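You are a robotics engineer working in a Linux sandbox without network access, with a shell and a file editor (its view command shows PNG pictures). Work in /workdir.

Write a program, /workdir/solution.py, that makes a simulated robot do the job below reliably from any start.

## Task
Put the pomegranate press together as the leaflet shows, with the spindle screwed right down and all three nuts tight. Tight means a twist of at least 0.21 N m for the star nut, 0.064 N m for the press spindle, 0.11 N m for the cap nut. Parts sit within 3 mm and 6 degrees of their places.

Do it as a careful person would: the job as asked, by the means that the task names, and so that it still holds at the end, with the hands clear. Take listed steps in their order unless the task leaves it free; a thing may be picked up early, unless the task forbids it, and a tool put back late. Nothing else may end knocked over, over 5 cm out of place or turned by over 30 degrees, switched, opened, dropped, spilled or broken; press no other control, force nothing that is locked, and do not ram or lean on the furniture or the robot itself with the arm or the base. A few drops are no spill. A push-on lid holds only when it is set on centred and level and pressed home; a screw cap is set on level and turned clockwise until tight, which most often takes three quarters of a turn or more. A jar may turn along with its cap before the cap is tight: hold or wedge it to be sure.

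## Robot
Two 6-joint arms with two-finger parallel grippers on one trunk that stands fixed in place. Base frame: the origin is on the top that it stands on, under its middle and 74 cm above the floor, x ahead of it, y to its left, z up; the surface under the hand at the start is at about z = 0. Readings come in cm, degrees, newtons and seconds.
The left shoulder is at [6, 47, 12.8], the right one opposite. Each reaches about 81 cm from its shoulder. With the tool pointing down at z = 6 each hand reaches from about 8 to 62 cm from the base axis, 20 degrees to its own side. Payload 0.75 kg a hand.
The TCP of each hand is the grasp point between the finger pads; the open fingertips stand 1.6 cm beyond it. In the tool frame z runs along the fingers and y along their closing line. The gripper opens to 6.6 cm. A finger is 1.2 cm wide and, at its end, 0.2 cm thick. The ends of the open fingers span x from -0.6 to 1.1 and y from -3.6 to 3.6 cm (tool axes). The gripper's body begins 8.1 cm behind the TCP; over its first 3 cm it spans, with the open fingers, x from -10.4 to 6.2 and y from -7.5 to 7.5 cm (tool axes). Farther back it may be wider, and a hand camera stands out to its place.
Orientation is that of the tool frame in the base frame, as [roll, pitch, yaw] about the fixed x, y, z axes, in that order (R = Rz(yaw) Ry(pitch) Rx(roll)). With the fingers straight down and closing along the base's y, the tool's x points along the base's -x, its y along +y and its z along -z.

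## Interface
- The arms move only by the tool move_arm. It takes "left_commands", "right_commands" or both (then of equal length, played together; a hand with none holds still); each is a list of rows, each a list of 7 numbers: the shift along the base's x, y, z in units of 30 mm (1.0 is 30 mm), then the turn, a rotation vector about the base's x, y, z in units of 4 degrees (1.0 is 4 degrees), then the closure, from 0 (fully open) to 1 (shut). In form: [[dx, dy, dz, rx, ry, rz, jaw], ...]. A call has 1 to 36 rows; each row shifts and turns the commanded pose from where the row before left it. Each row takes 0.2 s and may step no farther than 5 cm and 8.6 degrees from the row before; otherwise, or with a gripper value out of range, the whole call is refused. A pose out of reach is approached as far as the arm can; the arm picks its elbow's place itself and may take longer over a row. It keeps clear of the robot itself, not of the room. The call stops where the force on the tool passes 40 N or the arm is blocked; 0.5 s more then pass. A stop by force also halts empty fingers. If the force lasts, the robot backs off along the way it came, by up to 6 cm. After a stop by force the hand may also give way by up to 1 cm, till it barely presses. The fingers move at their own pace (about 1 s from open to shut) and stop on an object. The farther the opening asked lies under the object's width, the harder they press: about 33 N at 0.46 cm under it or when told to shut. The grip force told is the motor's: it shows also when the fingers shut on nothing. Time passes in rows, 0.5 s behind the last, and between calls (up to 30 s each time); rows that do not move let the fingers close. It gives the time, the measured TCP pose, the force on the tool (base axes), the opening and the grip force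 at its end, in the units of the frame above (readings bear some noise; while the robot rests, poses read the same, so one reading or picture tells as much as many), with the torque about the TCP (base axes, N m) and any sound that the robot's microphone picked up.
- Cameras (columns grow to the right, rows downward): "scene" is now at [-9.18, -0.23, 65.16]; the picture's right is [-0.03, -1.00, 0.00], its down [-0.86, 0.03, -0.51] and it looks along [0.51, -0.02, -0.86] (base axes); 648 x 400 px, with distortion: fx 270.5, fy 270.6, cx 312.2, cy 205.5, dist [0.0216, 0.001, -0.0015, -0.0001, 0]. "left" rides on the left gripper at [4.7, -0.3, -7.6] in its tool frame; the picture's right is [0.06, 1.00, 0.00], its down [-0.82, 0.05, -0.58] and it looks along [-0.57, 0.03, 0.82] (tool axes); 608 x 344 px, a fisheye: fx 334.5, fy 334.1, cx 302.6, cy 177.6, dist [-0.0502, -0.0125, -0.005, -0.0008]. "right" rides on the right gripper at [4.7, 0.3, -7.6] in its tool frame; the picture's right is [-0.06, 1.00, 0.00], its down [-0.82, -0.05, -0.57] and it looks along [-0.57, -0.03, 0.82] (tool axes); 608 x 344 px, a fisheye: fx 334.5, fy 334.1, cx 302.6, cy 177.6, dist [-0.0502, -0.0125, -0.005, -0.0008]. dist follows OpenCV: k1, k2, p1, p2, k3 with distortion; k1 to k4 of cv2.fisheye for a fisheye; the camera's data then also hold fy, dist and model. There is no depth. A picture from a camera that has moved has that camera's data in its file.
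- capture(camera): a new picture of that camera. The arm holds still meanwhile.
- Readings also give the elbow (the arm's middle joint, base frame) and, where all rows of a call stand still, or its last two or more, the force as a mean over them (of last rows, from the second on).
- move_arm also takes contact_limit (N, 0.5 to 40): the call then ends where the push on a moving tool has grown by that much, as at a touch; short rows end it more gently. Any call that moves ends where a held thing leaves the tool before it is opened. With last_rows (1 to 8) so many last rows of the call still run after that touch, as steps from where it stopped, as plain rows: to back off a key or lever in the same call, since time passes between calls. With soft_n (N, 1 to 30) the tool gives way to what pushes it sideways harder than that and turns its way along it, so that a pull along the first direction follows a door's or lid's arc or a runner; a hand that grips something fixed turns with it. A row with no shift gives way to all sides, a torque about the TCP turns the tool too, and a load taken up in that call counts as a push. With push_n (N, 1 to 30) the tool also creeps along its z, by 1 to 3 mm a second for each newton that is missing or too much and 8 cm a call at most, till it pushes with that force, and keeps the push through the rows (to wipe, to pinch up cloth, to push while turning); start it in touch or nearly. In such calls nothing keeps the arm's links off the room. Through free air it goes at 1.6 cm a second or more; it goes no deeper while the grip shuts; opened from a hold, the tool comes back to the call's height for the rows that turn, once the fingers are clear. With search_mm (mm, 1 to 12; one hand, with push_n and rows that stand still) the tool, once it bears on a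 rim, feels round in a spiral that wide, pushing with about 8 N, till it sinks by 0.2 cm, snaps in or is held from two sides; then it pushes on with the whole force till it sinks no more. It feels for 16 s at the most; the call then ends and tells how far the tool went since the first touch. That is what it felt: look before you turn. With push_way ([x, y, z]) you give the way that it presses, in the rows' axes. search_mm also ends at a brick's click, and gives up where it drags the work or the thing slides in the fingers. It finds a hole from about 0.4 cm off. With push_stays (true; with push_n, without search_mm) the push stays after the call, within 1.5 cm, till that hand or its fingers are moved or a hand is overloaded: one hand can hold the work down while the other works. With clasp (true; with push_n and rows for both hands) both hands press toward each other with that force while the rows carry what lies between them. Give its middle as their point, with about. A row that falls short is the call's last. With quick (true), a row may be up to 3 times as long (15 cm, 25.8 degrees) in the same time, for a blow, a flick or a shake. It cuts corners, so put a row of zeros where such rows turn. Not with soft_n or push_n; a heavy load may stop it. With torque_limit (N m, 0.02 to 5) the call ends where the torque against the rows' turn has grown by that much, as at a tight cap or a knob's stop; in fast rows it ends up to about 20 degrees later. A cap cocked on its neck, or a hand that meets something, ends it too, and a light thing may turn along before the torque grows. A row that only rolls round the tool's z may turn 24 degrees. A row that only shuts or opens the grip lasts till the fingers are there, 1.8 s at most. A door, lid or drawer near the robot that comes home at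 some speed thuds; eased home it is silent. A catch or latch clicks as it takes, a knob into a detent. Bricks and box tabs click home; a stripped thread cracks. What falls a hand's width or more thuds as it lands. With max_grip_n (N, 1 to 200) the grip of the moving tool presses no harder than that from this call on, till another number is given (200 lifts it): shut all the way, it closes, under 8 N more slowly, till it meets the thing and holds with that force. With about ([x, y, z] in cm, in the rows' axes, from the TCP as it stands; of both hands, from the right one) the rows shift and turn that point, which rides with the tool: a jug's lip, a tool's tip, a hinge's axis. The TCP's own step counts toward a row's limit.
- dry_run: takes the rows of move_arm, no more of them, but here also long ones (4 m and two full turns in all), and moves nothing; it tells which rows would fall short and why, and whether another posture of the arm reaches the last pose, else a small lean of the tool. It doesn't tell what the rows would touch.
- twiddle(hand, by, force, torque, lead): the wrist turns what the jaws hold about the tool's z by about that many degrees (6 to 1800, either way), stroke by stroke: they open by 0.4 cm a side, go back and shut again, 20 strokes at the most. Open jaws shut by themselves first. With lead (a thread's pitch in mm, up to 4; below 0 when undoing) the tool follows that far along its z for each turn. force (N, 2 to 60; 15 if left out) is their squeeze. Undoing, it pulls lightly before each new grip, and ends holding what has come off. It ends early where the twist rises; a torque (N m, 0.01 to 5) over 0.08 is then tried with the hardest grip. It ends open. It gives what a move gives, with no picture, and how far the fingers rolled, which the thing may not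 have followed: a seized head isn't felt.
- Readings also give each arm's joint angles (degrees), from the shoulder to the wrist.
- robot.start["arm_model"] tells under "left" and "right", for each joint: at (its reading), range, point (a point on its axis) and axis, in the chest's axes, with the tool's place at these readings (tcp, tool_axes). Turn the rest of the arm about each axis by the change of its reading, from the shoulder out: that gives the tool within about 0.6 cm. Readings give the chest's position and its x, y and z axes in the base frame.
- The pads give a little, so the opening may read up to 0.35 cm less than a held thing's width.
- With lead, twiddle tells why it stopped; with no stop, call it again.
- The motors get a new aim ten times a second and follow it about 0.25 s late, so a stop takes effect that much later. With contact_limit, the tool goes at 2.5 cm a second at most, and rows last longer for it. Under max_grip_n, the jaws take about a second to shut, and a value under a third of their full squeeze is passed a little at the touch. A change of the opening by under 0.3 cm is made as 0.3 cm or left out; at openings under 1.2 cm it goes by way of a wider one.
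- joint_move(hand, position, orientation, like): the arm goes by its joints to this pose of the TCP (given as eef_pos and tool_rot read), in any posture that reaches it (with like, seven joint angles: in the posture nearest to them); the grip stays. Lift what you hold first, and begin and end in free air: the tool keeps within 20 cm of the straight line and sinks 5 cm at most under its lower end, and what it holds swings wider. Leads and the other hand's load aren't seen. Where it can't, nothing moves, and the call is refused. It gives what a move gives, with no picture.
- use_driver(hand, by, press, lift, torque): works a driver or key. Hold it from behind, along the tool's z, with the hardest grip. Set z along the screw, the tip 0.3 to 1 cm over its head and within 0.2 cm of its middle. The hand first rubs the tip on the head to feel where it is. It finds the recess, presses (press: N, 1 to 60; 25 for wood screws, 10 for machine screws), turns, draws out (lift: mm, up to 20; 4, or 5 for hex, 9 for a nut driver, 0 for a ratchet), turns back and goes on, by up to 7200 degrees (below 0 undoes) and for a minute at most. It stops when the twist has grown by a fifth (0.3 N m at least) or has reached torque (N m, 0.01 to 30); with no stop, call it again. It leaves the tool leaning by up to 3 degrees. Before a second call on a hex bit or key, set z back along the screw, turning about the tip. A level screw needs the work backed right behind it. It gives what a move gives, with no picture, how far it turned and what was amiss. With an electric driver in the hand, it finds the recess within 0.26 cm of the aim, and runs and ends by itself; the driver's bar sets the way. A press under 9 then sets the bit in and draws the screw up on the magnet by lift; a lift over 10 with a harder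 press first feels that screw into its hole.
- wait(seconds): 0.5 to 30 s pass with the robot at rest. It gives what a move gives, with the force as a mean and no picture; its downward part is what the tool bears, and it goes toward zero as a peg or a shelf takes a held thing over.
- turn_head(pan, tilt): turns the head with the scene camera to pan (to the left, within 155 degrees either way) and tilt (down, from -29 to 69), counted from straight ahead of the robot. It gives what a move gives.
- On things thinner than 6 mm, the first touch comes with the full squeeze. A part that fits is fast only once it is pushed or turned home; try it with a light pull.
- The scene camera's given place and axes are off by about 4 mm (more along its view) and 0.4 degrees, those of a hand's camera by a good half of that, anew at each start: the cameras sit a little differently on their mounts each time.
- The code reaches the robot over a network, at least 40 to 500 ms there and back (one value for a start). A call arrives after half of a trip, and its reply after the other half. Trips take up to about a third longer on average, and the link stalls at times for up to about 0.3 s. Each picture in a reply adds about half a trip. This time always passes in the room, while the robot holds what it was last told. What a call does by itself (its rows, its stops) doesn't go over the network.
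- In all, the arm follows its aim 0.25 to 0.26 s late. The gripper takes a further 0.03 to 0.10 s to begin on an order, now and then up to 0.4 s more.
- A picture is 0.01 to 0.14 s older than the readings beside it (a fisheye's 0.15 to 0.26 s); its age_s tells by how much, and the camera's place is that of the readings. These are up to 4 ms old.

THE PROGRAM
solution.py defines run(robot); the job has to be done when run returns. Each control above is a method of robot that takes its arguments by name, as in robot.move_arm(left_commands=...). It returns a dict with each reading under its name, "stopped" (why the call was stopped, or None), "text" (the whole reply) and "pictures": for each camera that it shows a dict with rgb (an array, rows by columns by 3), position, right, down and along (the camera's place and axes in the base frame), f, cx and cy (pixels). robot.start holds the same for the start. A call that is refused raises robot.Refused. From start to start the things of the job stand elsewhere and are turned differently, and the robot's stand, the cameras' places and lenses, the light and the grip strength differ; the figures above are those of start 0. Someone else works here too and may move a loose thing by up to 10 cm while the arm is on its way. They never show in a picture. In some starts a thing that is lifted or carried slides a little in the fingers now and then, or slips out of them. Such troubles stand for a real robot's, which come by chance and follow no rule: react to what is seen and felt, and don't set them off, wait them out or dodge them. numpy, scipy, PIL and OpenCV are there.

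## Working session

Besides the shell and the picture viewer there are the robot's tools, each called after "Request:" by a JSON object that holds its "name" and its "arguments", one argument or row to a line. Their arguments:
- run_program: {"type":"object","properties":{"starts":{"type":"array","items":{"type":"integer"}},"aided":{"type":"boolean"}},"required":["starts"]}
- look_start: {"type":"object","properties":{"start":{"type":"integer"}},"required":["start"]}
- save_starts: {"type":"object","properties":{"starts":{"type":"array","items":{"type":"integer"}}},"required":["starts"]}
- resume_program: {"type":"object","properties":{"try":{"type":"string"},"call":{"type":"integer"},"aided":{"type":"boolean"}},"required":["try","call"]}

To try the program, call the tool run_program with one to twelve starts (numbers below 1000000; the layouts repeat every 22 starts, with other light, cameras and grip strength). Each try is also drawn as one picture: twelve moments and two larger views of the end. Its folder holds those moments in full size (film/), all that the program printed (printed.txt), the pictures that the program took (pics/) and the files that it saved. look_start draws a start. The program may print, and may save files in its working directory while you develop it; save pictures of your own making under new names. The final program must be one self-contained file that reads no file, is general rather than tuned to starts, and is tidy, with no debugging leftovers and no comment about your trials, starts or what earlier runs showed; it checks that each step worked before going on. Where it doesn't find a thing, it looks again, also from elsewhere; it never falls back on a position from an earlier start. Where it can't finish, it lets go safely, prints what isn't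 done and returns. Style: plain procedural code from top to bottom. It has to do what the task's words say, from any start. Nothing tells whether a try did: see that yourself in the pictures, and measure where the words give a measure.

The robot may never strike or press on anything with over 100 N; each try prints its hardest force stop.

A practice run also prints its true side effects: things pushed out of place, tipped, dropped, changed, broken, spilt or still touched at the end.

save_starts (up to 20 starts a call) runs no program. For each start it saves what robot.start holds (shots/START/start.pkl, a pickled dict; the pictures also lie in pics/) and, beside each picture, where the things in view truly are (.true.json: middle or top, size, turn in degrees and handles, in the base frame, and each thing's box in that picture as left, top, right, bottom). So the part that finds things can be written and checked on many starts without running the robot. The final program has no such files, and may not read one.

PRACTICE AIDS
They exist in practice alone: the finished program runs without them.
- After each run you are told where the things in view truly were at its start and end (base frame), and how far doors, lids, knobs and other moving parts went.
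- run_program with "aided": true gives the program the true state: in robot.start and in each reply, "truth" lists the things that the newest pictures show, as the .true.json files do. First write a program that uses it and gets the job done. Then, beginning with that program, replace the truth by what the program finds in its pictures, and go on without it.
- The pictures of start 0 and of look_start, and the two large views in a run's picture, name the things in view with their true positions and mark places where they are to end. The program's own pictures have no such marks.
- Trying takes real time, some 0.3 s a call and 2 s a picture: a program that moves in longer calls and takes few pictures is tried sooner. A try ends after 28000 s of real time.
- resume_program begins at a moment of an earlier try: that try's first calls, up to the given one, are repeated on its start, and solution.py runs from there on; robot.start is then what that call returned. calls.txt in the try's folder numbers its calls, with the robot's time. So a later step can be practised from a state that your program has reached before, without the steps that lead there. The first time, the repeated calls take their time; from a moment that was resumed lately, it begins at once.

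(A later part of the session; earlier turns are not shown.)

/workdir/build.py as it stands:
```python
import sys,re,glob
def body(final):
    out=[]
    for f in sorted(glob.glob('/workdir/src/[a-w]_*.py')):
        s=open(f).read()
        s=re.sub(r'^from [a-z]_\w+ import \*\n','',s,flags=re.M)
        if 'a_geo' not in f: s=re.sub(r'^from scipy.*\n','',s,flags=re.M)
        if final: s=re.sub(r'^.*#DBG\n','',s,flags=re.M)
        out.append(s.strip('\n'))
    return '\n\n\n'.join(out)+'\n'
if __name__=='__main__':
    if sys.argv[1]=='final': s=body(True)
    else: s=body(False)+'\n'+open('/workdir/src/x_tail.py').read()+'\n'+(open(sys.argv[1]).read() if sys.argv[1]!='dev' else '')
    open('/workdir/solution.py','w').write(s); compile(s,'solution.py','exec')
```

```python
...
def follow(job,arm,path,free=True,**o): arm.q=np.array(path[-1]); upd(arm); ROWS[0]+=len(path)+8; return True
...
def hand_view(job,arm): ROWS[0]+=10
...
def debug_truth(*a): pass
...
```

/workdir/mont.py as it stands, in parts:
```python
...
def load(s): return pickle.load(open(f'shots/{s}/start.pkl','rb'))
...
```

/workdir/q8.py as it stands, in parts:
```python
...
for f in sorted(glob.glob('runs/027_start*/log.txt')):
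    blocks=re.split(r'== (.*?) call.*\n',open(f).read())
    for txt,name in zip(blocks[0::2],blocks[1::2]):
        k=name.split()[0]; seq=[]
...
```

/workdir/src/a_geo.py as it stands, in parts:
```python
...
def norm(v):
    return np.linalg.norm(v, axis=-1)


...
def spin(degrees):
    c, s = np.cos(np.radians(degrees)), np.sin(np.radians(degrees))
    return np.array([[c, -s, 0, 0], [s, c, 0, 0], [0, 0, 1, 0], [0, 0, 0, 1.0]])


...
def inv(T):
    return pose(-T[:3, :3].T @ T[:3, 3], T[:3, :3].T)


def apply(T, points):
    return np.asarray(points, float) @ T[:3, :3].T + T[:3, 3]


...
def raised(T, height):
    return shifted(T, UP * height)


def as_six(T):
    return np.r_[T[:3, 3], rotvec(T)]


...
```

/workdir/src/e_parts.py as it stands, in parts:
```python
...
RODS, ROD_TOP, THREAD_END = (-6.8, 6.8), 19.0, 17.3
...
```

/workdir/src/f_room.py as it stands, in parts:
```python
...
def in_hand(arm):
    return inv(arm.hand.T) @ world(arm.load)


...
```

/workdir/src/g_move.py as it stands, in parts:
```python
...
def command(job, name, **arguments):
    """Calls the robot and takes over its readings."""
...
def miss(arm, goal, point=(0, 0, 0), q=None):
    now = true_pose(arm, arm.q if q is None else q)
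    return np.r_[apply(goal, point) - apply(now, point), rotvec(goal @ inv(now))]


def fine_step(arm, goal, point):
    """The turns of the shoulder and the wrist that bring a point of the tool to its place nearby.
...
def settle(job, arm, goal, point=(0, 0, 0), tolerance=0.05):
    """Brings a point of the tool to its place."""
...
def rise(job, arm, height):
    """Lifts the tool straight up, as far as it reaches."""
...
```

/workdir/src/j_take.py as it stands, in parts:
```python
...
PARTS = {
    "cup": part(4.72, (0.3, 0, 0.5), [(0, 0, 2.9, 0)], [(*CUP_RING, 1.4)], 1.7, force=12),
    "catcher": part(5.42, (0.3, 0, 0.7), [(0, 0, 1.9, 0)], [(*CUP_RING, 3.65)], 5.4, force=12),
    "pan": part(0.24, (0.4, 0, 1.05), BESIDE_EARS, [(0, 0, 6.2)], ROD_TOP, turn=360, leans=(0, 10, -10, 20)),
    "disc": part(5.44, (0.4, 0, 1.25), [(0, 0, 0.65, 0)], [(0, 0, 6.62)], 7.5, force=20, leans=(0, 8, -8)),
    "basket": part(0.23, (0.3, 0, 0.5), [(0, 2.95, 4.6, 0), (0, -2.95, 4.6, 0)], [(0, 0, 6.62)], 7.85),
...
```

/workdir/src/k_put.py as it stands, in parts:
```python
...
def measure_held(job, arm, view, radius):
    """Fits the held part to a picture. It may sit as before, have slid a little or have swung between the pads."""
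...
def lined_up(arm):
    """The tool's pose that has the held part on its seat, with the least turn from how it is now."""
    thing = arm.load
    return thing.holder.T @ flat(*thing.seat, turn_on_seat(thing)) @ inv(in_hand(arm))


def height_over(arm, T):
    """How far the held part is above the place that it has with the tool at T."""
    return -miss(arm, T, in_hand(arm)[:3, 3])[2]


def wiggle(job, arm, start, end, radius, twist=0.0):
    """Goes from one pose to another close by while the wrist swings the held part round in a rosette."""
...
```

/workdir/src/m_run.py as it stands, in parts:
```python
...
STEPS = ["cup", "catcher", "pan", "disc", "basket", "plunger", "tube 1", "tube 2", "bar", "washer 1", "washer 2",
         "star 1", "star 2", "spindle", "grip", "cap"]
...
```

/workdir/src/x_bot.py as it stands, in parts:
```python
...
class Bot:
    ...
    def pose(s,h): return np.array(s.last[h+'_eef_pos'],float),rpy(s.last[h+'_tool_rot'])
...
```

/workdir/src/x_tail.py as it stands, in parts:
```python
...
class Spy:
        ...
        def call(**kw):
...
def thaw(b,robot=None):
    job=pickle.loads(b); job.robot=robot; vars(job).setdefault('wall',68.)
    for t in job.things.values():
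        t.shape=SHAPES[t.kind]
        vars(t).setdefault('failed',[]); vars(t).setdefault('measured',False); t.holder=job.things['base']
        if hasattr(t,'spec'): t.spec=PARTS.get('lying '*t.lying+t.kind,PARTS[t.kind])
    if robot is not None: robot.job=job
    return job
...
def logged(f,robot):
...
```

```bash
cd /workdir; python - <<'EOF'
import pickle,glob
for st,lo,hi in ((114,36,52),(124,33,50)):
  print(st)
  for i in range(lo,hi):
    s=pickle.load(open(f'runs/027_start{st}/shots/{i:03d}.pkl','rb'))
    print(i,s['call'],s['cam'],[(o['name'].split()[-1],o['centre'],o['yaw'],o['tilt']) for o in s['truth'] or [] if o['name'].split()[-1] in('base','cup','catcher','pan')])
EOF
grep '!!' runs/027_start114/log.txt runs/027_start124/log.txt | head
```

```text
114
36 123 left [('base', [32.6, -15.2, 9.5], -92.0, 0), ('cup', [27.6, -15.0, 3.4], -107.0, 0), ('catcher', [27.5, -15.0, 4.7], -129.0, 0), ('pan', [43.1, 9.3, 0.8], -92.0, 0)]
37 126 left [('base', [32.6, -15.2, 9.5], -92.0, 0), ('cup', [27.6, -15.0, 3.4], -107.0, 0), ('catcher', [27.5, -15.0, 4.7], -129.0, 0), ('pan', [43.1, 9.3, 0.8], -92.0, 0)]
38 129 left [('base', [32.6, -15.2, 9.5], -92.0, 0), ('cup', [27.6, -15.0, 3.4], -107.0, 0), ('catcher', [27.5, -15.0, 4.7], -129.0, 0), ('pan', [43.1, 9.3, 0.8], -92.0, 0)]
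39 136 left [('base', [32.6, -15.2, 9.5], -92.0, 0), ('cup', [27.6, -15.0, 3.4], -107.0, 0), ('catcher', [27.5, -15.0, 4.7], -129.0, 0), ('pan', [15.0, 9.2, 5.1], 88.0, 1)]
40 147 right [('base', [32.6, -15.2, 9.5], -92.0, 0), ('cup', [27.6, -15.0, 3.4], -107.0, 0), ('catcher', [27.5, -15.0, 4.7], -129.0, 0), ('pan', [14.9, 9.2, 0.8], 91.0, 0)]
41 150 right [('base', [32.6, -15.2, 9.5], -92.0, 0), ('cup', [27.6, -15.0, 3.4], -107.0, 0), ('catcher', [27.5, -15.0, 4.7], -129.0, 0), ('pan', [14.9, 9.2, 0.8], 91.0, 0)]
42 155 right [('base', [32.6, -15.2, 9.5], -92.0, 0), ('cup', [27.6, -15.0, 3.4], -107.0, 0), ('catcher', [27.5, -15.0, 4.7], -129.0, 0), ('pan', [14.9, 9.2, 0.8], 91.0, 0)]
43 163 right [('base', [32.6, -15.2, 9.5], -92.0, 0), ('cup', [27.6, -15.0, 3.4], -107.0, 0), ('catcher', [27.5, -15.0, 4.7], -129.0, 0), ('pan', [34.3, -15.2, 21.7], -94.0, 3)]
44 165 right [('base', [32.6, -15.2, 9.5], -92.0, 0), ('cup', [27.6, -15.0, 3.4], -107.0, 0), ('catcher', [27.5, -15.0, 4.7], -129.0, 0), ('pan', [30.9, -27.5, 22.1], -95.0, 3)]
45 168 right [('base', [32.6, -15.2, 9.5], -92.0, 0), ('cup', [27.6, -15.0, 3.4], -107.0, 0), ('catcher', [27.5, -15.0, 4.7], -129.0, 0), ('pan', [34.2, -15.3, 20.1], -92.0, 1)]
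46 174 right [('base', [32.6, -15.2, 9.5], -92.0, 0), ('cup', [27.6, -15.0, 3.4], -106.0, 0), ('catcher', [29.9, -11.5, 4.3], 11.0, 101), ('pan', [34.3, -15.4, 18.9], -92.0, 4)]
47 176 right [('base', [32.6, -15.2, 9.5], -92.0, 0), ('cup', [27.6, -15.0, 3.4], -106.0, 0), ('catcher', [29.9, -10.5, 2.4], -125.0, 0), ('pan', [34.2, -15.4, 21.1], -93.0, 3)]
48 178 right [('base', [32.6, -15.2, 9.5], -92.0, 0), ('cup', [27.6, -15.0, 3.4], -106.0, 0), ('catcher', [29.9, -10.5, 2.4], -125.0, 0), ('pan', [33.9, -27.6, 21.1], -93.0, 3)]
49 181 right [('base', [32.6, -15.2, 9.5], -92.0, 0), ('cup', [27.6, -15.0, 3.4], -106.0, 0), ('catcher', [29.9, -10.5, 2.4], -125.0, 0), ('pan', [34.4, -15.2, 20.3], -92.0, 1)]
50 187 right [('base', [32.6, -15.2, 9.5], -92.0, 0), ('cup', [27.6, -15.0, 3.4], -106.0, 0), ('catcher', [29.9, -10.5, 2.4], -125.0, 0), ('pan', [34.4, -15.2, 19.1], -92.0, 2)]
51 200 right [('base', [32.6, -15.2, 9.5], -92.0, 0), ('cup', [27.6, -15.0, 3.4], -106.0, 0), ('catcher', [29.9, -10.5, 2.4], -125.0, 0), ('pan', [34.4, -15.2, 7.0], -92.0, 0)]
124
33 126 left [('base', [29.3, -16.6, 9.5], -95.0, 0), ('cup', [24.3, -16.1, 3.4], -152.0, 0), ('catcher', [24.3, -16.1, 4.7], -65.0, 0), ('pan', [41.8, 6.8, 0.8], 68.0, 0)]
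34 128 left [('base', [29.3, -16.6, 9.5], -95.0, 0), ('cup', [24.3, -16.1, 3.4], -152.0, 0), ('catcher', [24.3, -16.1, 4.7], -65.0, 0), ('pan', [41.8, 6.8, 0.8], 68.0, 0)]
35 130 left [('base', [29.3, -16.6, 9.5], -95.0, 0), ('cup', [24.3, -16.1, 3.4], -152.0, 0), ('catcher', [24.3, -16.1, 4.7], -65.0, 0), ('pan', [41.8, 6.8, 0.8], 68.0, 0)]
36 133 left [('base', [29.3, -16.6, 9.5], -95.0, 0), ('cup', [24.3, -16.1, 3.4], -152.0, 0), ('catcher', [24.3, -16.1, 4.7], -65.0, 0), ('pan', [41.8, 6.8, 0.8], 68.0, 0)]
37 137 left [('base', [29.3, -16.6, 9.5], -95.0, 0), ('cup', [24.3, -16.1, 3.4], -152.0, 0), ('catcher', [24.3, -16.1, 4.7], -65.0, 0), ('pan', [41.8, 6.8, 0.8], 68.0, 0)]
38 140 left [('base', [29.3, -16.6, 9.5], -95.0, 0), ('cup', [24.3, -16.1, 3.4], -152.0, 0), ('catcher', [24.3, -16.1, 4.7], -65.0, 0), ('pan', [41.8, 6.8, 0.8], 68.0, 0)]
39 147 left [('base', [29.3, -16.6, 9.5], -95.0, 0), ('cup', [24.3, -16.1, 3.4], -152.0, 0), ('catcher', [24.3, -16.1, 4.7], -65.0, 0), ('pan', [11.6, 14.9, 5.1], 179.0, 1)]
40 158 right [('base', [29.3, -16.6, 9.5], -95.0, 0), ('cup', [24.3, -16.1, 3.4], -152.0, 0), ('catcher', [24.3, -16.1, 4.7], -65.0, 0), ('pan', [11.7, 15.3, 0.8], -180.0, 0)]
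41 161 right [('base', [29.3, -16.6, 9.5], -95.0, 0), ('cup', [24.3, -16.1, 3.4], -152.0, 0), ('catcher', [24.3, -16.1, 4.7], -65.0, 0), ('pan', [11.7, 15.3, 0.8], -180.0, 0)]
42 163 right [('base', [29.3, -16.6, 9.5], -95.0, 0), ('cup', [24.3, -16.1, 3.4], -152.0, 0), ('catcher', [24.3, -16.1, 4.7], -65.0, 0), ('pan', [11.8, 15.3, 0.8], -180.0, 0)]
43 170 right [('base', [29.3, -16.6, 9.5], -95.0, 0), ('cup', [24.3, -16.1, 3.4], -152.0, 0), ('catcher', [24.3, -16.1, 4.7], -65.0, 0), ('pan', [31.2, -16.9, 21.6], -95.0, 3)]
44 172 right [('base', [29.3, -16.6, 9.5], -95.0, 0), ('cup', [24.3, -16.1, 3.4], -152.0, 0), ('catcher', [24.3, -16.1, 4.7], -65.0, 0), ('pan', [28.1, -28.5, 22.0], -95.0, 4)]
45 175 right [('base', [29.3, -16.6, 9.5], -95.0, 0), ('cup', [24.3, -16.1, 3.4], -152.0, 0), ('catcher', [24.3, -16.1, 4.7], -65.0, 0), ('pan', [31.2, -16.3, 20.1], -96.0, 2)]
46 186 right [('base', [29.3, -16.6, 9.5], -95.0, 0), ('cup', [24.3, -16.1, 3.4], -152.0, 0), ('catcher', [24.2, -16.0, 4.7], -60.0, 0), ('pan', [31.3, -16.7, 19.4], -96.0, 9)]
47 188 right [('base', [29.3, -16.6, 9.5], -95.0, 0), ('cup', [24.3, -16.1, 3.4], -152.0, 0), ('catcher', [24.2, -16.0, 4.7], -60.0, 0), ('pan', [31.3, -16.5, 21.8], -96.0, 10)]
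48 190 right [('base', [29.3, -16.6, 9.5], -95.0, 0), ('cup', [24.3, -16.1, 3.4], -152.0, 0), ('catcher', [24.2, -16.0, 4.7], -60.0, 0), ('pan', [28.1, -28.2, 22.1], -96.0, 9)]
49 193 right [('base', [29.3, -16.6, 9.5], -95.0, 0), ('cup', [24.3, -16.1, 3.4], -152.0, 0), ('catcher', [24.2, -16.0, 4.7], -60.0, 0), ('pan', [31.2, -16.4, 20.1], -96.0, 1)]
runs/027_start124/log.txt:  !! 552 move_arm stopped in row 8 (right hand): the held thing left the tool; the commanded pose is now the measured one []
```

```bash
cd /workdir; cat > e8.py <<'EOF'
def tr(job,tag):
    r=job.robot.capture(camera='right'); print(tag,[(o['name'].split()[-1],o['centre'],o['yaw'],o['tilt']) for o in job.robot.truth if o['name'].split()[-1] in('base','cup','catcher','pan')],flush=True)
def exp(robot):
    s=pickle.load(open('/workdir/runs/027_start114/shots/045.pkl','rb')); job=thaw(s['job'],robot); arm=job.arms['right']; thing=arm.load
    measure_held(job,arm,hand_view(job,arm),0.25); T=lined_up(arm); point=in_hand(arm)[:3,3]
    near=min(RODS,key=lambda x:norm(apply(in_hand(arm),(x,0,0))))
    def yawed(T,a): return T@in_hand(arm)@pose((near,0,0))@spin(a)@pose((-near,0,0))@inv(in_hand(arm))
    for mode,a in (('plain',0),('plain',2),('plain',-2),('wig',0),('wig',2),('wig',-2),('wig',0)):
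        G=yawed(T,a)
        settle(job,arm,raised(G,thing.depth+0.3),point)
        if mode=='plain':
            follow(job,arm,list(arm.q+np.linspace(0,1,6)[1:,None]*fine_step(arm,raised(G,thing.depth-0.6),point)),free=False)
        else: wiggle(job,arm,raised(G,thing.depth+.25),raised(G,thing.depth-.7),0.13,0.9)
        print(mode,a,round(height_over(arm,T)-thing.depth,2),miss(arm,G,point)[[0,1,5]],job.reply['right_force'],arm.gap)
        tr(job,'  down'); command(job,'wait',seconds=3); tr(job,'  wait')
        rise(job,arm,thing.depth+0.6-height_over(arm,T)); measure_held(job,arm,hand_view(job,arm),0.5); debug_truth(job,arm); print('  held',as_six(thing.parent.T)); T=lined_up(arm)
def run(robot): logged(exp,robot)
EOF
python build.py e8.py
```

```text
(no output)
```

Request:
{"name": "resume_program", "arguments": {
  "try": "027_start114",
  "call": 168,
  "aided": true
}}

```text
start 114: the program ran to its end; ended at 491 s after 65 calls; force stops 0; side effects: press pan is still touched; picture: runs/029_start114/film.png
truly, at the start (base frame, cm): press base middle [32.6, -15.2, 9.5], turned -92.0 degrees; juice cup middle [46.7, -14.3, 2.0], turned 2.0 degrees; seed catcher middle [24.6, -48.4, 1.0], turned -151.0 degrees; juice pan middle [43.1, 9.3, 0.8], turned -92.0 degrees; drain disc middle [22.9, 1.6, 0.6], turned 164.0 degrees; press basket middle [17.1, -11.4, 2.8], turned 79.0 degrees; press plunger middle [18.7, 19.1, 2.9], turned -30.0 degrees; spacer tube middle [46.5, -29.5, 5.3], turned -90.0 degrees; spacer tube middle [46.5, -34.5, 5.3], turned -90.0 degrees; crossbar middle [34.0, -39.1, 0.9], turned -95.0 degrees; washer middle [46.5, -45.3, 1.7], turned -90.0 degrees; washer middle [46.5, -49.9, 1.7], turned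 -90.0 degrees; hand grip middle [22.9, -37.0, 0.6], turned 144.0 degrees; star nut middle [39.8, -30.4, 0.9], turned 88.0 degrees; star nut middle [39.9, -36.3, 0.9], turned 97.0 degrees; press spindle middle [56.6, -45.1, 1.3], turned -55.0 degrees
truly, at the end (base frame, cm): press base middle [32.6, -15.2, 9.5], turned -92.0 degrees; juice cup middle [27.6, -15.0, 3.4], turned -107.0 degrees; seed catcher middle [30.4, -10.8, 2.4], turned -108.0 degrees; juice pan middle [34.3, -15.4, 20.3], turned -93.0 degrees; drain disc middle [22.9, 1.6, 0.6], turned 164.0 degrees; press basket middle [17.1, -11.4, 2.8], turned 79.0 degrees; press plunger middle [18.7, 19.1, 2.9], turned -30.0 degrees; spacer tube middle [46.5, -29.5, 5.3], turned -90.0 degrees; spacer tube middle [46.5, -34.5, 5.3], turned -90.0 degrees; crossbar middle [34.0, -39.1, 0.9], turned -95.0 degrees; washer middle [46.5, -45.3, 1.7], turned -90.0 degrees; washer middle [46.5, -49.9, 1.7], turned -90.0 degrees; hand grip middle [22.9, -37.0, 0.6], turned 144.0 degrees; star nut middle [39.8, -30.4, 0.9], turned 88.0 degrees; star nut middle [39.9, -36.3, 0.9], turned 97.0 degrees; press spindle middle [56.6, -45.1, 1.3], turned -55.0 degrees
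[] []
```

```bash
cd /workdir; cat runs/029_*/log.txt | cut -c1-220
```

```text
plain 0 -0.34 [ 0.12  0.01 -0.07] [-2.4, -3.8, 0.8] 0.31
  down [('base', [32.6, -15.2, 9.5], -92.0, 0), ('cup', [27.6, -15.0, 3.4], -107.0, 0), ('catcher', [27.5, -15.0, 4.7], -129.0, 0), ('pan', [34.3, -15.3, 19.0], -92.0, 8)]
  wait [('base', [32.6, -15.2, 9.5], -92.0, 0), ('cup', [27.6, -15.0, 3.4], -107.0, 0), ('catcher', [27.5, -15.0, 4.7], -129.0, 0), ('pan', [34.3, -15.3, 19.0], -91.0, 9)]
  est-true (mid) [-0.03  0.06  0.12] tilt 8.0 9.0 yaw -0.1
  held [  0.42   0.08   1.14  -1.11 -10.23   2.52]
plain 2 -0.27 [ 0.03 -0.01 -0.1 ] [-1.2, -1.0, 0.9] 0.31
  down [('base', [32.6, -15.2, 9.5], -92.0, 0), ('cup', [27.6, -15.0, 3.4], -107.0, 0), ('catcher', [27.5, -15.0, 4.7], -129.0, 0), ('pan', [34.6, -15.4, 19.5], -90.0, 3)]
  wait [('base', [32.6, -15.2, 9.5], -92.0, 0), ('cup', [27.6, -15.0, 3.4], -107.0, 0), ('catcher', [30.4, -10.8, 2.4], -108.0, 0), ('pan', [34.6, -15.4, 19.5], -90.0, 4)]
  est-true (mid) [-0.04  0.04  0.08] tilt 1.5 2.0 yaw 1.0
  held [  0.42   0.08   1.14  -1.11 -10.23   2.52]
plain -2 0.11 [0.09 0.13 0.1 ] [-2.1, -3.5, 2.9] 0.31
  down [('base', [32.6, -15.2, 9.5], -92.0, 0), ('cup', [27.6, -15.0, 3.4], -107.0, 0), ('catcher', [30.4, -10.8, 2.4], -108.0, 0), ('pan', [34.0, -15.4, 19.7], -95.0, 2)]
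  wait [('base', [32.6, -15.2, 9.5], -92.0, 0), ('cup', [27.6, -15.0, 3.4], -107.0, 0), ('catcher', [30.4, -10.8, 2.4], -108.0, 0), ('pan', [34.0, -15.4, 19.7], -95.0, 2)]
  est-true (mid) [-0.02  0.07  0.14] tilt 1.0 2.0 yaw 0.8
  held [  0.42   0.08   1.14  -1.11 -10.23   2.52]
wig 0 -0.63 [ 0.01 -0.09  0.27] [-0.4, -1.0, -1.4] 0.31
  down [('base', [32.6, -15.2, 9.5], -92.0, 0), ('cup', [27.6, -15.0, 3.4], -107.0, 0), ('catcher', [30.4, -10.8, 2.4], -108.0, 0), ('pan', [34.4, -15.2, 19.0], -93.0, 2)]
  wait [('base', [32.6, -15.2, 9.5], -92.0, 0), ('cup', [27.6, -15.0, 3.4], -107.0, 0), ('catcher', [30.4, -10.8, 2.4], -108.0, 0), ('pan', [34.4, -15.3, 19.0], -93.0, 2)]
  est-true (mid) [-0.01  0.04  0.1 ] tilt 1.3 2.0 yaw 0.8
  held [  0.42   0.08   1.14  -1.11 -10.23   2.52]
wig 2 -0.49 [ 0.04 -0.   -0.22] [-2.4, -2.5, -0.8] 0.31
  down [('base', [32.6, -15.2, 9.5], -92.0, 0), ('cup', [27.6, -15.0, 3.4], -107.0, 0), ('catcher', [30.4, -10.8, 2.4], -108.0, 0), ('pan', [34.6, -15.4, 19.4], -91.0, 4)]
  wait [('base', [32.6, -15.2, 9.5], -92.0, 0), ('cup', [27.6, -15.0, 3.4], -107.0, 0), ('catcher', [30.4, -10.8, 2.4], -108.0, 0), ('pan', [34.6, -15.4, 19.4], -91.0, 4)]
  est-true (mid) [-0.02 -0.01  0.12] tilt 1.4 2.0 yaw 0.7
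  held [  0.39   0.08   1.1   -0.59 -10.26   3.01]
wig -2 -0.32 [-0.01  0.01  0.05] [-2.3, -4.1, -1.6] 0.31
  down [('base', [32.6, -15.2, 9.5], -92.0, 0), ('cup', [27.6, -15.0, 3.4], -107.0, 0), ('catcher', [30.4, -10.8, 2.4], -108.0, 0), ('pan', [34.2, -15.3, 19.4], -94.0, 3)]
  wait [('base', [32.6, -15.2, 9.5], -92.0, 0), ('cup', [27.6, -15.0, 3.4], -107.0, 0), ('catcher', [30.4, -10.8, 2.4], -108.0, 0), ('pan', [34.2, -15.2, 19.4], -94.0, 3)]
  est-true (mid) [-0.06  0.01  0.1 ] tilt 1.4 1.0 yaw 0.9
  held [  0.39   0.08   1.1   -0.59 -10.26   3.01]
wig 0 -0.61 [ 0.02  0.03 -0.04] [-2.3, -1.8, -1.9] 0.28
  down [('base', [32.6, -15.2, 9.5], -92.0, 0), ('cup', [27.6, -15.0, 3.4], -107.0, 0), ('catcher', [30.4, -10.8, 2.4], -108.0, 0), ('pan', [34.3, -15.4, 19.0], -92.0, 1)]
  wait [('base', [32.6, -15.2, 9.5], -92.0, 0), ('cup', [27.6, -15.0, 3.4], -107.0, 0), ('catcher', [30.4, -10.8, 2.4], -108.0, 0), ('pan', [34.3, -15.3, 19.0], -92.0, 1)]
  est-true (mid) [-0.03  0.08  0.1 ] tilt 2.0 2.0 yaw 1.0
  held [  0.39   0.08   1.1   -0.59 -10.26   3.01]
```

```bash
cd /workdir; python - <<'EOF'
import pickle,glob
for d,lo,hi in (('027_start114',45,48),('029_start114',0,8)):
  print(d)
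  for i in range(lo,hi):
    s=pickle.load(open(f'runs/{d}/shots/{i:03d}.pkl','rb'))
    print(i,s['call'],s['state'].get('time'),s['state'].get('right_eef_pos'),[(o['centre'],o['yaw'],o['tilt']) for o in s['truth'] or [] if 'catcher' in o['name']])
import numpy as np
for d in sorted(glob.glob('runs/02[3-7]_start*')):
    last=None
    for f in sorted(glob.glob(d+'/shots/*.pkl')):
        s=pickle.load(open(f,'rb'))
        c=[(o['centre'],o['yaw'],o['tilt']) for o in s['truth'] or [] if 'catcher' in o['name']]
        if c:
            c=c[0]
            if last and abs(last[0][2]-4.7)<.2 and (np.abs(np.subtract(c[0],last[0])).max()>.5 or abs(c[1]-last[1])>3): print(d,f[-7:-4],s['state'].get('time'),last,c)
            last=c
EOF
python mv.py 027 2>&1 | cut -c1-170 | head -50
```

```text
027_start114
45 168 375.7 [33.59, -11.25, 21.66] [([27.5, -15.0, 4.7], -129.0, 0)]
46 174 390.6 [33.77, -11.26, 20.56] [([29.9, -11.5, 4.3], 11.0, 101)]
47 176 393.8 [33.68, -11.32, 22.72] [([29.9, -10.5, 2.4], -125.0, 0)]
029_start114
0 1 375.8 [33.61, -11.26, 21.66] [([27.5, -15.0, 4.7], -129.0, 0)]
1 7 385.2 [33.62, -11.22, 20.8] [([27.5, -15.0, 4.7], -129.0, 0)]
2 9 388.9 [33.64, -11.22, 20.79] [([27.5, -15.0, 4.7], -129.0, 0)]
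3 11 390.8 [33.59, -11.2, 21.6] [([27.5, -15.0, 4.7], -129.0, 0)]
4 15 396.5 [34.05, -11.17, 20.82] [([27.5, -15.0, 4.7], -129.0, 0)]
5 17 400.2 [34.06, -11.17, 20.78] [([30.4, -10.8, 2.4], -108.0, 0)]
6 19 402.1 [34.01, -11.21, 21.7] [([30.4, -10.8, 2.4], -108.0, 0)]
7 24 409.9 [33.81, -11.18, 21.25] [([30.4, -10.8, 2.4], -108.0, 0)]
runs/023_start100 043 394.4 ([30.8, -9.0, 4.7], 140.0, 0) ([30.8, -8.8, 4.9], -171.0, 5)
runs/023_start100 065 642.9 ([30.9, -8.8, 4.7], -171.0, 0) ([28.8, -8.2, 4.7], 166.0, 0)
runs/023_start100 068 686.5 ([28.8, -8.2, 4.7], 166.0, 0) ([27.3, -6.5, 4.7], 146.0, 0)
runs/023_start101 071 877.0 ([28.1, -11.2, 4.7], -138.0, 0) ([27.3, -11.1, 4.7], -147.0, 0)
runs/023_start101 073 906.5 ([27.3, -11.1, 4.7], -147.0, 0) ([26.6, -10.8, 4.7], -153.0, 0)
runs/023_start101 117 1460.0 ([26.6, -10.8, 4.7], -154.0, 0) ([27.3, -9.6, 4.7], -159.0, 0)
runs/023_start103 071 798.5 ([23.0, -4.9, 4.7], 61.0, 0) ([23.2, -6.3, 4.7], 54.0, 0)
runs/023_start103 073 826.2 ([23.2, -6.3, 4.7], 54.0, 0) ([22.9, -7.9, 4.7], 53.0, 0)
runs/023_start103 142 1875.4 ([23.2, -8.2, 4.7], 56.0, 0) ([23.1, -8.3, 4.7], 52.0, 0)
runs/023_start104 048 505.4 ([27.1, -5.8, 4.7], -174.0, 0) ([19.1, -0.2, 1.0], -145.0, 180)
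runs/023_start93 059 605.2 ([32.8, -20.7, 4.7], -9.0, 0) ([32.9, -20.5, 4.7], -4.0, 0)
runs/023_start95 069 728.3 ([32.0, -15.4, 4.7], -52.0, 0) ([31.6, -15.2, 4.7], -56.0, 0)
runs/023_start98 105 1233.9 ([16.6, -11.5, 4.7], -9.0, 0) ([16.3, -11.5, 4.7], 2.0, 0)
runs/027_start110 042 364.0 ([22.0, -10.1, 4.7], 60.0, 0) ([23.2, -16.6, 6.9], 42.0, 25)
runs/027_start114 046 390.6 ([27.5, -15.0, 4.7], -129.0, 0) ([29.9, -11.5, 4.3], 11.0, 101)
runs/027_start116 105 1030.8 ([27.1, -20.0, 4.7], -87.0, 0) ([27.1, -20.0, 4.7], -97.0, 0)
runs/027_start122 076 744.9 ([31.0, -8.8, 4.7], -100.0, 0) ([28.4, -12.8, 4.7], -75.0, 0)
runs/027_start124 046 505.2 ([24.3, -16.1, 4.7], -65.0, 0) ([24.2, -16.0, 4.7], -60.0, 0)
runs/027_start124 054 652.6 ([24.3, -16.1, 4.7], -60.0, 0) ([28.0, -5.5, 1.0], 120.0, 0)
027_start110 [41-42 pan] base [ 0.2 -8.3  0.9] [41-42 pan] cup [ 1.  -5.8  1. ] [41-42 pan] catcher [ 1.2 -6.5  2.2] [42-43 pan] base [ 1.5  0.3 -0.9] [42-43 pan] cup [ 1
027_start112 
027_start113 
027_start114 [45-46 pan] catcher [ 2.4  3.5 -0.4] [46-47 pan] catcher [ 0.   1.  -1.9]
027_start116 
027_start118 
027_start121 
027_start122 [17-18 cup] cup [-6.4  0.1  0. ] [75-76 tube 1] base [-3.2 -2.   0. ] [75-76 tube 1] cup [-2.5 -4.1  0. ] [75-76 tube 1] catcher [-2.6 -4.   0. ] [79-80 tube
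027_start124 [53-54 pan] catcher [ 3.7 10.6 -3.7]
027_start126 
027_start129 [66-67 plunger] plunger [ 4.4 -3.2  0. ]
027_start130 
```

```bash
cd /workdir; for d in runs/027_start* runs/028* runs/029*; do echo $d $(stat -c %y $d/log.txt | cut -c12-19) $(stat -c %y $d/shots/000.pkl | cut -c12-19) $(tail -1 $d/calls.txt | cut -c1-40) $(ls $d/shots | wc -l); done; nproc; uptime
```

```text
runs/027_start110 02:34:12 02:18:37 352 1003.1 s move_arm 110
runs/027_start112 03:09:47 02:18:31 900 2176.3 s move_arm 153
runs/027_start113 02:28:08 02:18:44 226 657.3 s move_arm 93
runs/027_start114 03:03:53 02:18:17 942 1963.8 s move_arm 168
runs/027_start116 03:11:13 02:18:18 935 2133.2 s move_arm 175
runs/027_start118 02:41:34 02:18:20 501 1292.5 s capture 121
runs/027_start121 03:03:39 02:18:20 1035 2393.0 s move_arm 284
runs/027_start122 03:01:13 02:18:44 869 2256.1 s move_arm 263
runs/027_start124 03:34:13 02:18:31 1160 3293.3 s move_arm 199
runs/027_start126 02:18:22 0
runs/027_start129 03:16:49 02:18:33 965 2393.9 s move_arm 165
runs/027_start130 02:25:16 02:18:46 129 453.1 s move_arm 41
runs/028_start132 03:57:21 03:44:10 550 896.2 s move_arm 37
runs/029_start114 04:06:55 04:04:36 233 491.1 s capture 22
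2
 04:08:25 up  2:25,  0 users,  load average: 0.02, 0.02, 0.00stat: cannot statx 'runs/027_start126/shots/000.pkl': No such file or directory
tail: cannot open 'runs/027_start126/calls.txt' for reading: No such file or directory
```

```bash
cd /workdir; cat lu0.py; cat lu.sh; cat both.sh; sed -n 1,200p ghost.py | cut -c1-220; du -sh runs; df -h /workdir | tail -1
```

```text
# index of line-up picture pairs
exec(open('rp.py').read())
import os
I=[]
for d in sorted(glob.glob('runs/02[0-9]_start*')):
    run,st=int(d[5:8]),int(d.split('start')[1]); prev=None
    for f in sorted(glob.glob(d+'/shots/*.pkl')):
        s=pickle.load(open(f,'rb')); i=int(f[-7:-4])
        if s['job'] is None or s['cam']!='right' or not s['truth']: continue
        job=thaw(s['job']); arm=job.arms['right']; th=arm.load
        if th is None: prev=None; continue
        P=inv(job.things['base'].T)@world(th); h=P[2,3]-th.spec.entry
        if prev is not None and norm(P[:2,3]-th.seat[:2])<.7 and .1<h<1.1: I.append((run,st,th.name,prev,i)); prev=None
        elif prev is None and 1.0<h<2.8 and norm(P[:2,3]-th.seat[:2])<1.5: prev=i
pickle.dump(I,open('v/lineups.pkl','wb'))
import collections; print(collections.Counter(i[2] for i in I))
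export OMP_NUM_THREADS=1
(python lu1.py $1 0 & python lu1.py $1 1; wait); python lu2.py $2 $3
(OMP_NUM_THREADS=1 python $1 'range(0,11)' $2 > v/a.txt 2>&1 & OMP_NUM_THREADS=1 python $1 'range(11,22)' $2 > v/b.txt 2>&1; wait); cat v/a.txt v/b.txt
import sys,time,io,contextlib,traceback
exec(open('rp.py').read())
import t4
def upd(arm): arm.hand.T=hand_pose(arm)
ROWS=[0]
def follow(job,arm,path,free=True,**o): arm.q=np.array(path[-1]); upd(arm); ROWS[0]+=len(path)+8; return True
def set_gap(job,arm,gap,force=200): arm.jaw=1-gap/6.6; arm.gap=gap if gap else 3.0; ROWS[0]+=10
def relax(job,arm): ROWS[0]+=5
def regain_aim(job,arm): pass
def roll(job,arm,d,rate=23,**o): arm.q[5]+=d; upd(arm); return 'torque_limit' not in o
def hand_view(job,arm): ROWS[0]+=10
def look_past_load(*a): pass
def measure_held(*a): return .5
def measure_base(*a): return .5
def close_on(job,arm,thing,spec,force): arm.jaw=1; arm.gap=spec.width; ROWS[0]+=10
def follow_base(*a): return .5
def measure_spindle(job,arm,thing): thing.measured=True
def stays_put(*a): return True
def measure_loose(*a): ROWS[0]+=10
def measure_seated(job,arm,thing,*a): return .5,flat(*thing.seat,yaw_of(thing.T))
def calibrate_mount(*a): pass
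def calibrate_arm(job,arm,*a): arm.calibrated=True
def tighten(*a): return 1
SP=pickle.load(open('v/spindles.pkl','rb'))
for k in (12,16): SP[k]=SP[k]@pose((0,0,4.1))@pose(R=rot((180,0,0)))@pose((0,0,-4.1))
def look_round(job): [park(job,a) for a in job.arms.values()]
def truly(*a): return ''
def debug_truth(*a): pass
def mark(*a): pass
for k in eval(sys.argv[1]) if __name__=='__main__' else []:
    job=thaw(open(f'v/job{k}.pkl','rb').read()); T=t4.truth_all(k); sh=(T['base']-job.things['base'].T)[:3,3]*(1,1,0); job.reply={h+n:[0,0,0] for h in ('left','right') for n in('_force','_ft_torque','_finger_force')}; jo
    for n,th in job.things.items():
        if n=='spindle':
            th.T=shifted(SP[k],-sh); th.seen=True
        if not th.seen:
            c=[X for m,X in T.items() if m.split()[0]==th.kind]; o=job.things['star 1'].T
            th.T=shifted(flat(*max(c,key=lambda X:norm((X-o)[:3,3]))[:2,3]),-sh); th.seen=True
    map_clutter(job,t4.views(k)[0]); job.wall=wall_foot(t4.views(k)[0],job.edge)-1
    job.arms['right'].calibrated=True; out=[]; ROWS[0]=0; t0=time.time()
    for a in job.arms.values(): a.aim_known=True
    for n in STEPS:
        th=job.cur=job.things[n]; f=io.StringIO(); err=''
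        with contextlib.redirect_stdout(f):
            st=frozen(job)
            try: fit_part(job,th)
            except Trouble as e:
                open(f'v/g{k}_{n}.pkl','wb').write(st); open(f'v/g{k}_{n}_end.pkl','wb').write(frozen(job))
                err=f'!!{e} [{traceback.extract_tb(e.__traceback__)[-2].name}]'; th.T=flat(*th.spec.seats[th.number]); th.parent=job.things['base']; th.done=True
                for a in job.arms.values(): a.load=None; a.q=motor_angles(a,tool_pose((27,54*np.sign(SHOULDER[a.side][1]),27),0)); upd(a)
        L=f.getvalue().split('\n'); g=[l.split()[1] for l in L if l.startswith('  grasp')]; h=[l.split()[1][0]+l.split()[2]+l.split()[3][:4] for l in L if l.startswith('  handover')]
        if h or err or min(map(float,g+['9']))<1: out.append(f"{n} {' '.join(g+h)} {err}")
        if 'dragged' in f.getvalue(): out.append('DRAG')
    print(k,round(time.time()-t0),ROWS[0]//5,out,flush=True)
1.9G	runs
/dev/vda        252G  3.7G   78G   5% /
```

```bash
cd /workdir; cat lu1.py lu2.py; python lu0.py
```

```text
exec(open('rp.py').read())
exec(open(sys.argv[1]).read())
half=int(sys.argv[2]); R=[]
for run,st,name,i0,i1 in [i for i in pickle.load(open('v/lineups.pkl','rb')) if i[2].split()[0] in KINDS][half::2]:
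    res=[]
    for mode in MODES:
        j0,v0,s0=shot((run,st),i0); job,v,s=shot((run,st),i1); arm=job.arms['right']; th=arm.load; base=job.things['base']
        H0=j0.arms['right'].load.parent.T.copy()
        info=mode(j0,v0,job,v)
        P,est=nearest_true(job,th); mid=(0,0,th.shape.corners[:,2].max()/2)
        if P is None or 'base' not in job.robot.known: break
        c=apply(P,mid) ; e=apply(est,mid)-c; H=inv(base.T)@arm.hand.T; az=bearing(H[:3,1])+90
        eh=apply(spin(-az),e); tl=apply(spin(-az),est[:3,2])
        res.append(np.r_[e,eh[:2],az,tilt_of(H),np.degrees(tl[:2]),tilt_of(P),wrap(yaw_of(est)-yaw_of(P),180)*is_keyed(th),info])
    if len(res)==len(MODES): R.append((th.kind,run,st,i1,np.array(res)))
pickle.dump(R,open(f'v/lu{half}.pkl','wb'))
import pickle,numpy as np,sys
np.set_printoptions(precision=2,suppress=True,linewidth=200)
R=pickle.load(open('v/lu0.pkl','rb'))+pickle.load(open('v/lu1.pkl','rb'))
for n in 'cup catcher pan disc basket plunger tube bar washer star spindle grip cap'.split():
    A=np.array([r[4] for r in R if r[0]==n])
    for m in range(A.shape[1] if len(A) else 0):
        a=A[:,m]; print(f'{n:8s}',m,len(a),'err',np.percentile(np.hypot(a[:,0],a[:,1]),[50,90,100]),'base',np.median(a[:,:3],0),'hand',np.median(a[:,3:5],0),'sd',a[:,3:5].std(0),'info',np.median(a[:,11:],0))
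if len(sys.argv)>1:
  for r in sorted(R,key=lambda r:r[:3]):
    a=r[4][int(sys.argv[1])]
    if np.hypot(*a[:2])>float(sys.argv[2]): print(*r[:4],a[2:])
Counter({'pan': 46, 'spindle': 37, 'cup': 33, 'washer 1': 33, 'catcher': 32, 'disc': 29, 'basket': 28, 'tube 2': 28, 'tube 1': 27, 'plunger': 26, 'bar': 26, 'washer 2': 24, 'star 2': 22, 'star 1': 18, 'grip': 10, 'cap': 9})
```

```bash
cd /workdir; cat > q9.py <<'EOF'
exec(open('rp.py').read())
import re,collections
S=collections.defaultdict(list)
for f in sorted(glob.glob('runs/02[3-7]_start*/log.txt')):
    blocks=re.split(r'== (.*?) call.*\n',open(f).read()); names=blocks[1::2]
    nxt=STEPS[STEPS.index(names[-1])+1] if names and names[-1] in STEPS[:-1] else 'cup'
    for txt,name in zip(blocks[0::2],names+[nxt]):
        k=name.split()[0]; fresh=False
        for l in txt.split('\n'):
            if l.startswith('  gap'): fresh=True
            m=re.match(r'\s+line up (\S+) (\S+) \[(.*)\]',l)
            if m and fresh:
                fresh=False; six=np.array(m.group(3).split(),float); six[:3]-=PARTS[k].pinch; S[k].append((float(m.group(1)),six,f.split('/')[1][:3]+f.split('start')[1][:-8]))
for k,v in S.items():
    A=np.array([x[1] for x in v]); M=np.array([x[0] for x in v])
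    print(k,len(v),'match',np.percentile(M,[0,10,50]),'median',np.median(A,0),'90%',np.percentile(np.abs(A),85,axis=0))
    for m,s,t in v:
        if norm(s[:3])>0.3 or norm(s[3:5])>3: print('      ',t,m,s)
EOF
python q9.py
```

```text
cup 21 match [0.32 0.34 0.37] median [-0.02  0.    0.02  0.06 -0.17  0.  ] 90% [0.08 0.01 0.1  0.22 0.3  0.04]
catcher 21 match [0.25 0.35 0.42] median [ 0.01  0.   -0.05  0.    0.18  0.  ] 90% [0.06 0.02 0.07 0.38 0.93 0.07]
pan 23 match [0.11 0.25 0.32] median [ 0.    0.03  0.09  0.   -0.19  0.19] 90% [0.11 0.1  0.15 1.1  1.29 3.31]
       023104 0.27 [ 0.1  -0.16  0.24 -0.02 -1.87 -1.77]
       027110 0.27 [ 0.28  0.28  0.28 -2.67 -2.95  2.99]
disc 19 match [0.15 0.27 0.34] median [-0.01  0.    0.    0.04  0.01  0.  ] 90% [0.05 0.01 0.05 0.4  0.6  0.04]
       023104 0.15 [-0.62 -0.07 -0.23 -0.37  2.87 -0.02]
basket 18 match [0.34 0.37 0.44] median [ 0.05  0.04  0.01  0.21 -0.06  0.78] 90% [0.16 0.06 0.09 0.79 0.71 1.44]
       023103 0.4 [0.19 0.06 0.23 0.78 0.59 2.09]
       02397 0.34 [ 0.21  0.2  -0.08  1.41 -1.88 -0.96]
plunger 18 match [0.28 0.29 0.4 ] median [ 0.03  0.   -0.04  0.09 -0.41 -0.01] 90% [0.08 0.01 0.13 0.23 1.97 0.37]
       02395 0.28 [ 0.16 -0.    0.27  0.23  4.81 -0.36]
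tube 36 match [0.25 0.32 0.38] median [ 0.01 -0.01 -0.03  0.03 -0.07  0.  ] 90% [0.06 0.01 0.09 0.44 0.53 0.15]
bar 19 match [0.49 0.52 0.57] median [-0.01  0.    0.01  0.02 -0.02  0.03] 90% [0.03 0.01 0.06 0.19 0.22 0.51]
       02388 0.57 [ 0.   -0.    0.33  0.13  0.13  0.01]
washer 34 match [0.29 0.32 0.4 ] median [ 0.   -0.01  0.    0.   -0.02  0.  ] 90% [0.06 0.01 0.05 0.12 0.51 0.02]
star 28 match [0.39 0.41 0.49] median [0.01 0.   0.   0.03 0.18 0.02] 90% [0.04 0.   0.02 0.27 0.54 0.16]
spindle 20 match [0.15 0.24 0.28] median [ 0.04  0.   -0.03  0.01  0.52 -0.23] 90% [0.16 0.03 0.17 0.53 2.06 1.17]
       023100 0.15 [ 0.04 -0.34 -0.02 -0.99 -0.25  3.6 ]
       023101 0.25 [ -0.24   0.11  -0.11   0.39 -14.19  -1.39]
       02393 0.25 [ 0.29 -0.01  0.21 -0.08  0.8   0.53]
       027121 0.31 [-0.52  0.01 -0.82 -0.33  5.89 -0.38]
grip 9 match [0.34 0.35 0.38] median [0.   0.   0.   0.   0.08 0.05] 90% [0.04 0.01 0.02 0.2  0.32 0.26]
cap 9 match [0.32 0.34 0.37] median [-0.01  0.    0.01  0.   -0.08  0.  ] 90% [0.07 0.01 0.05 0.13 0.67 0.01]
```

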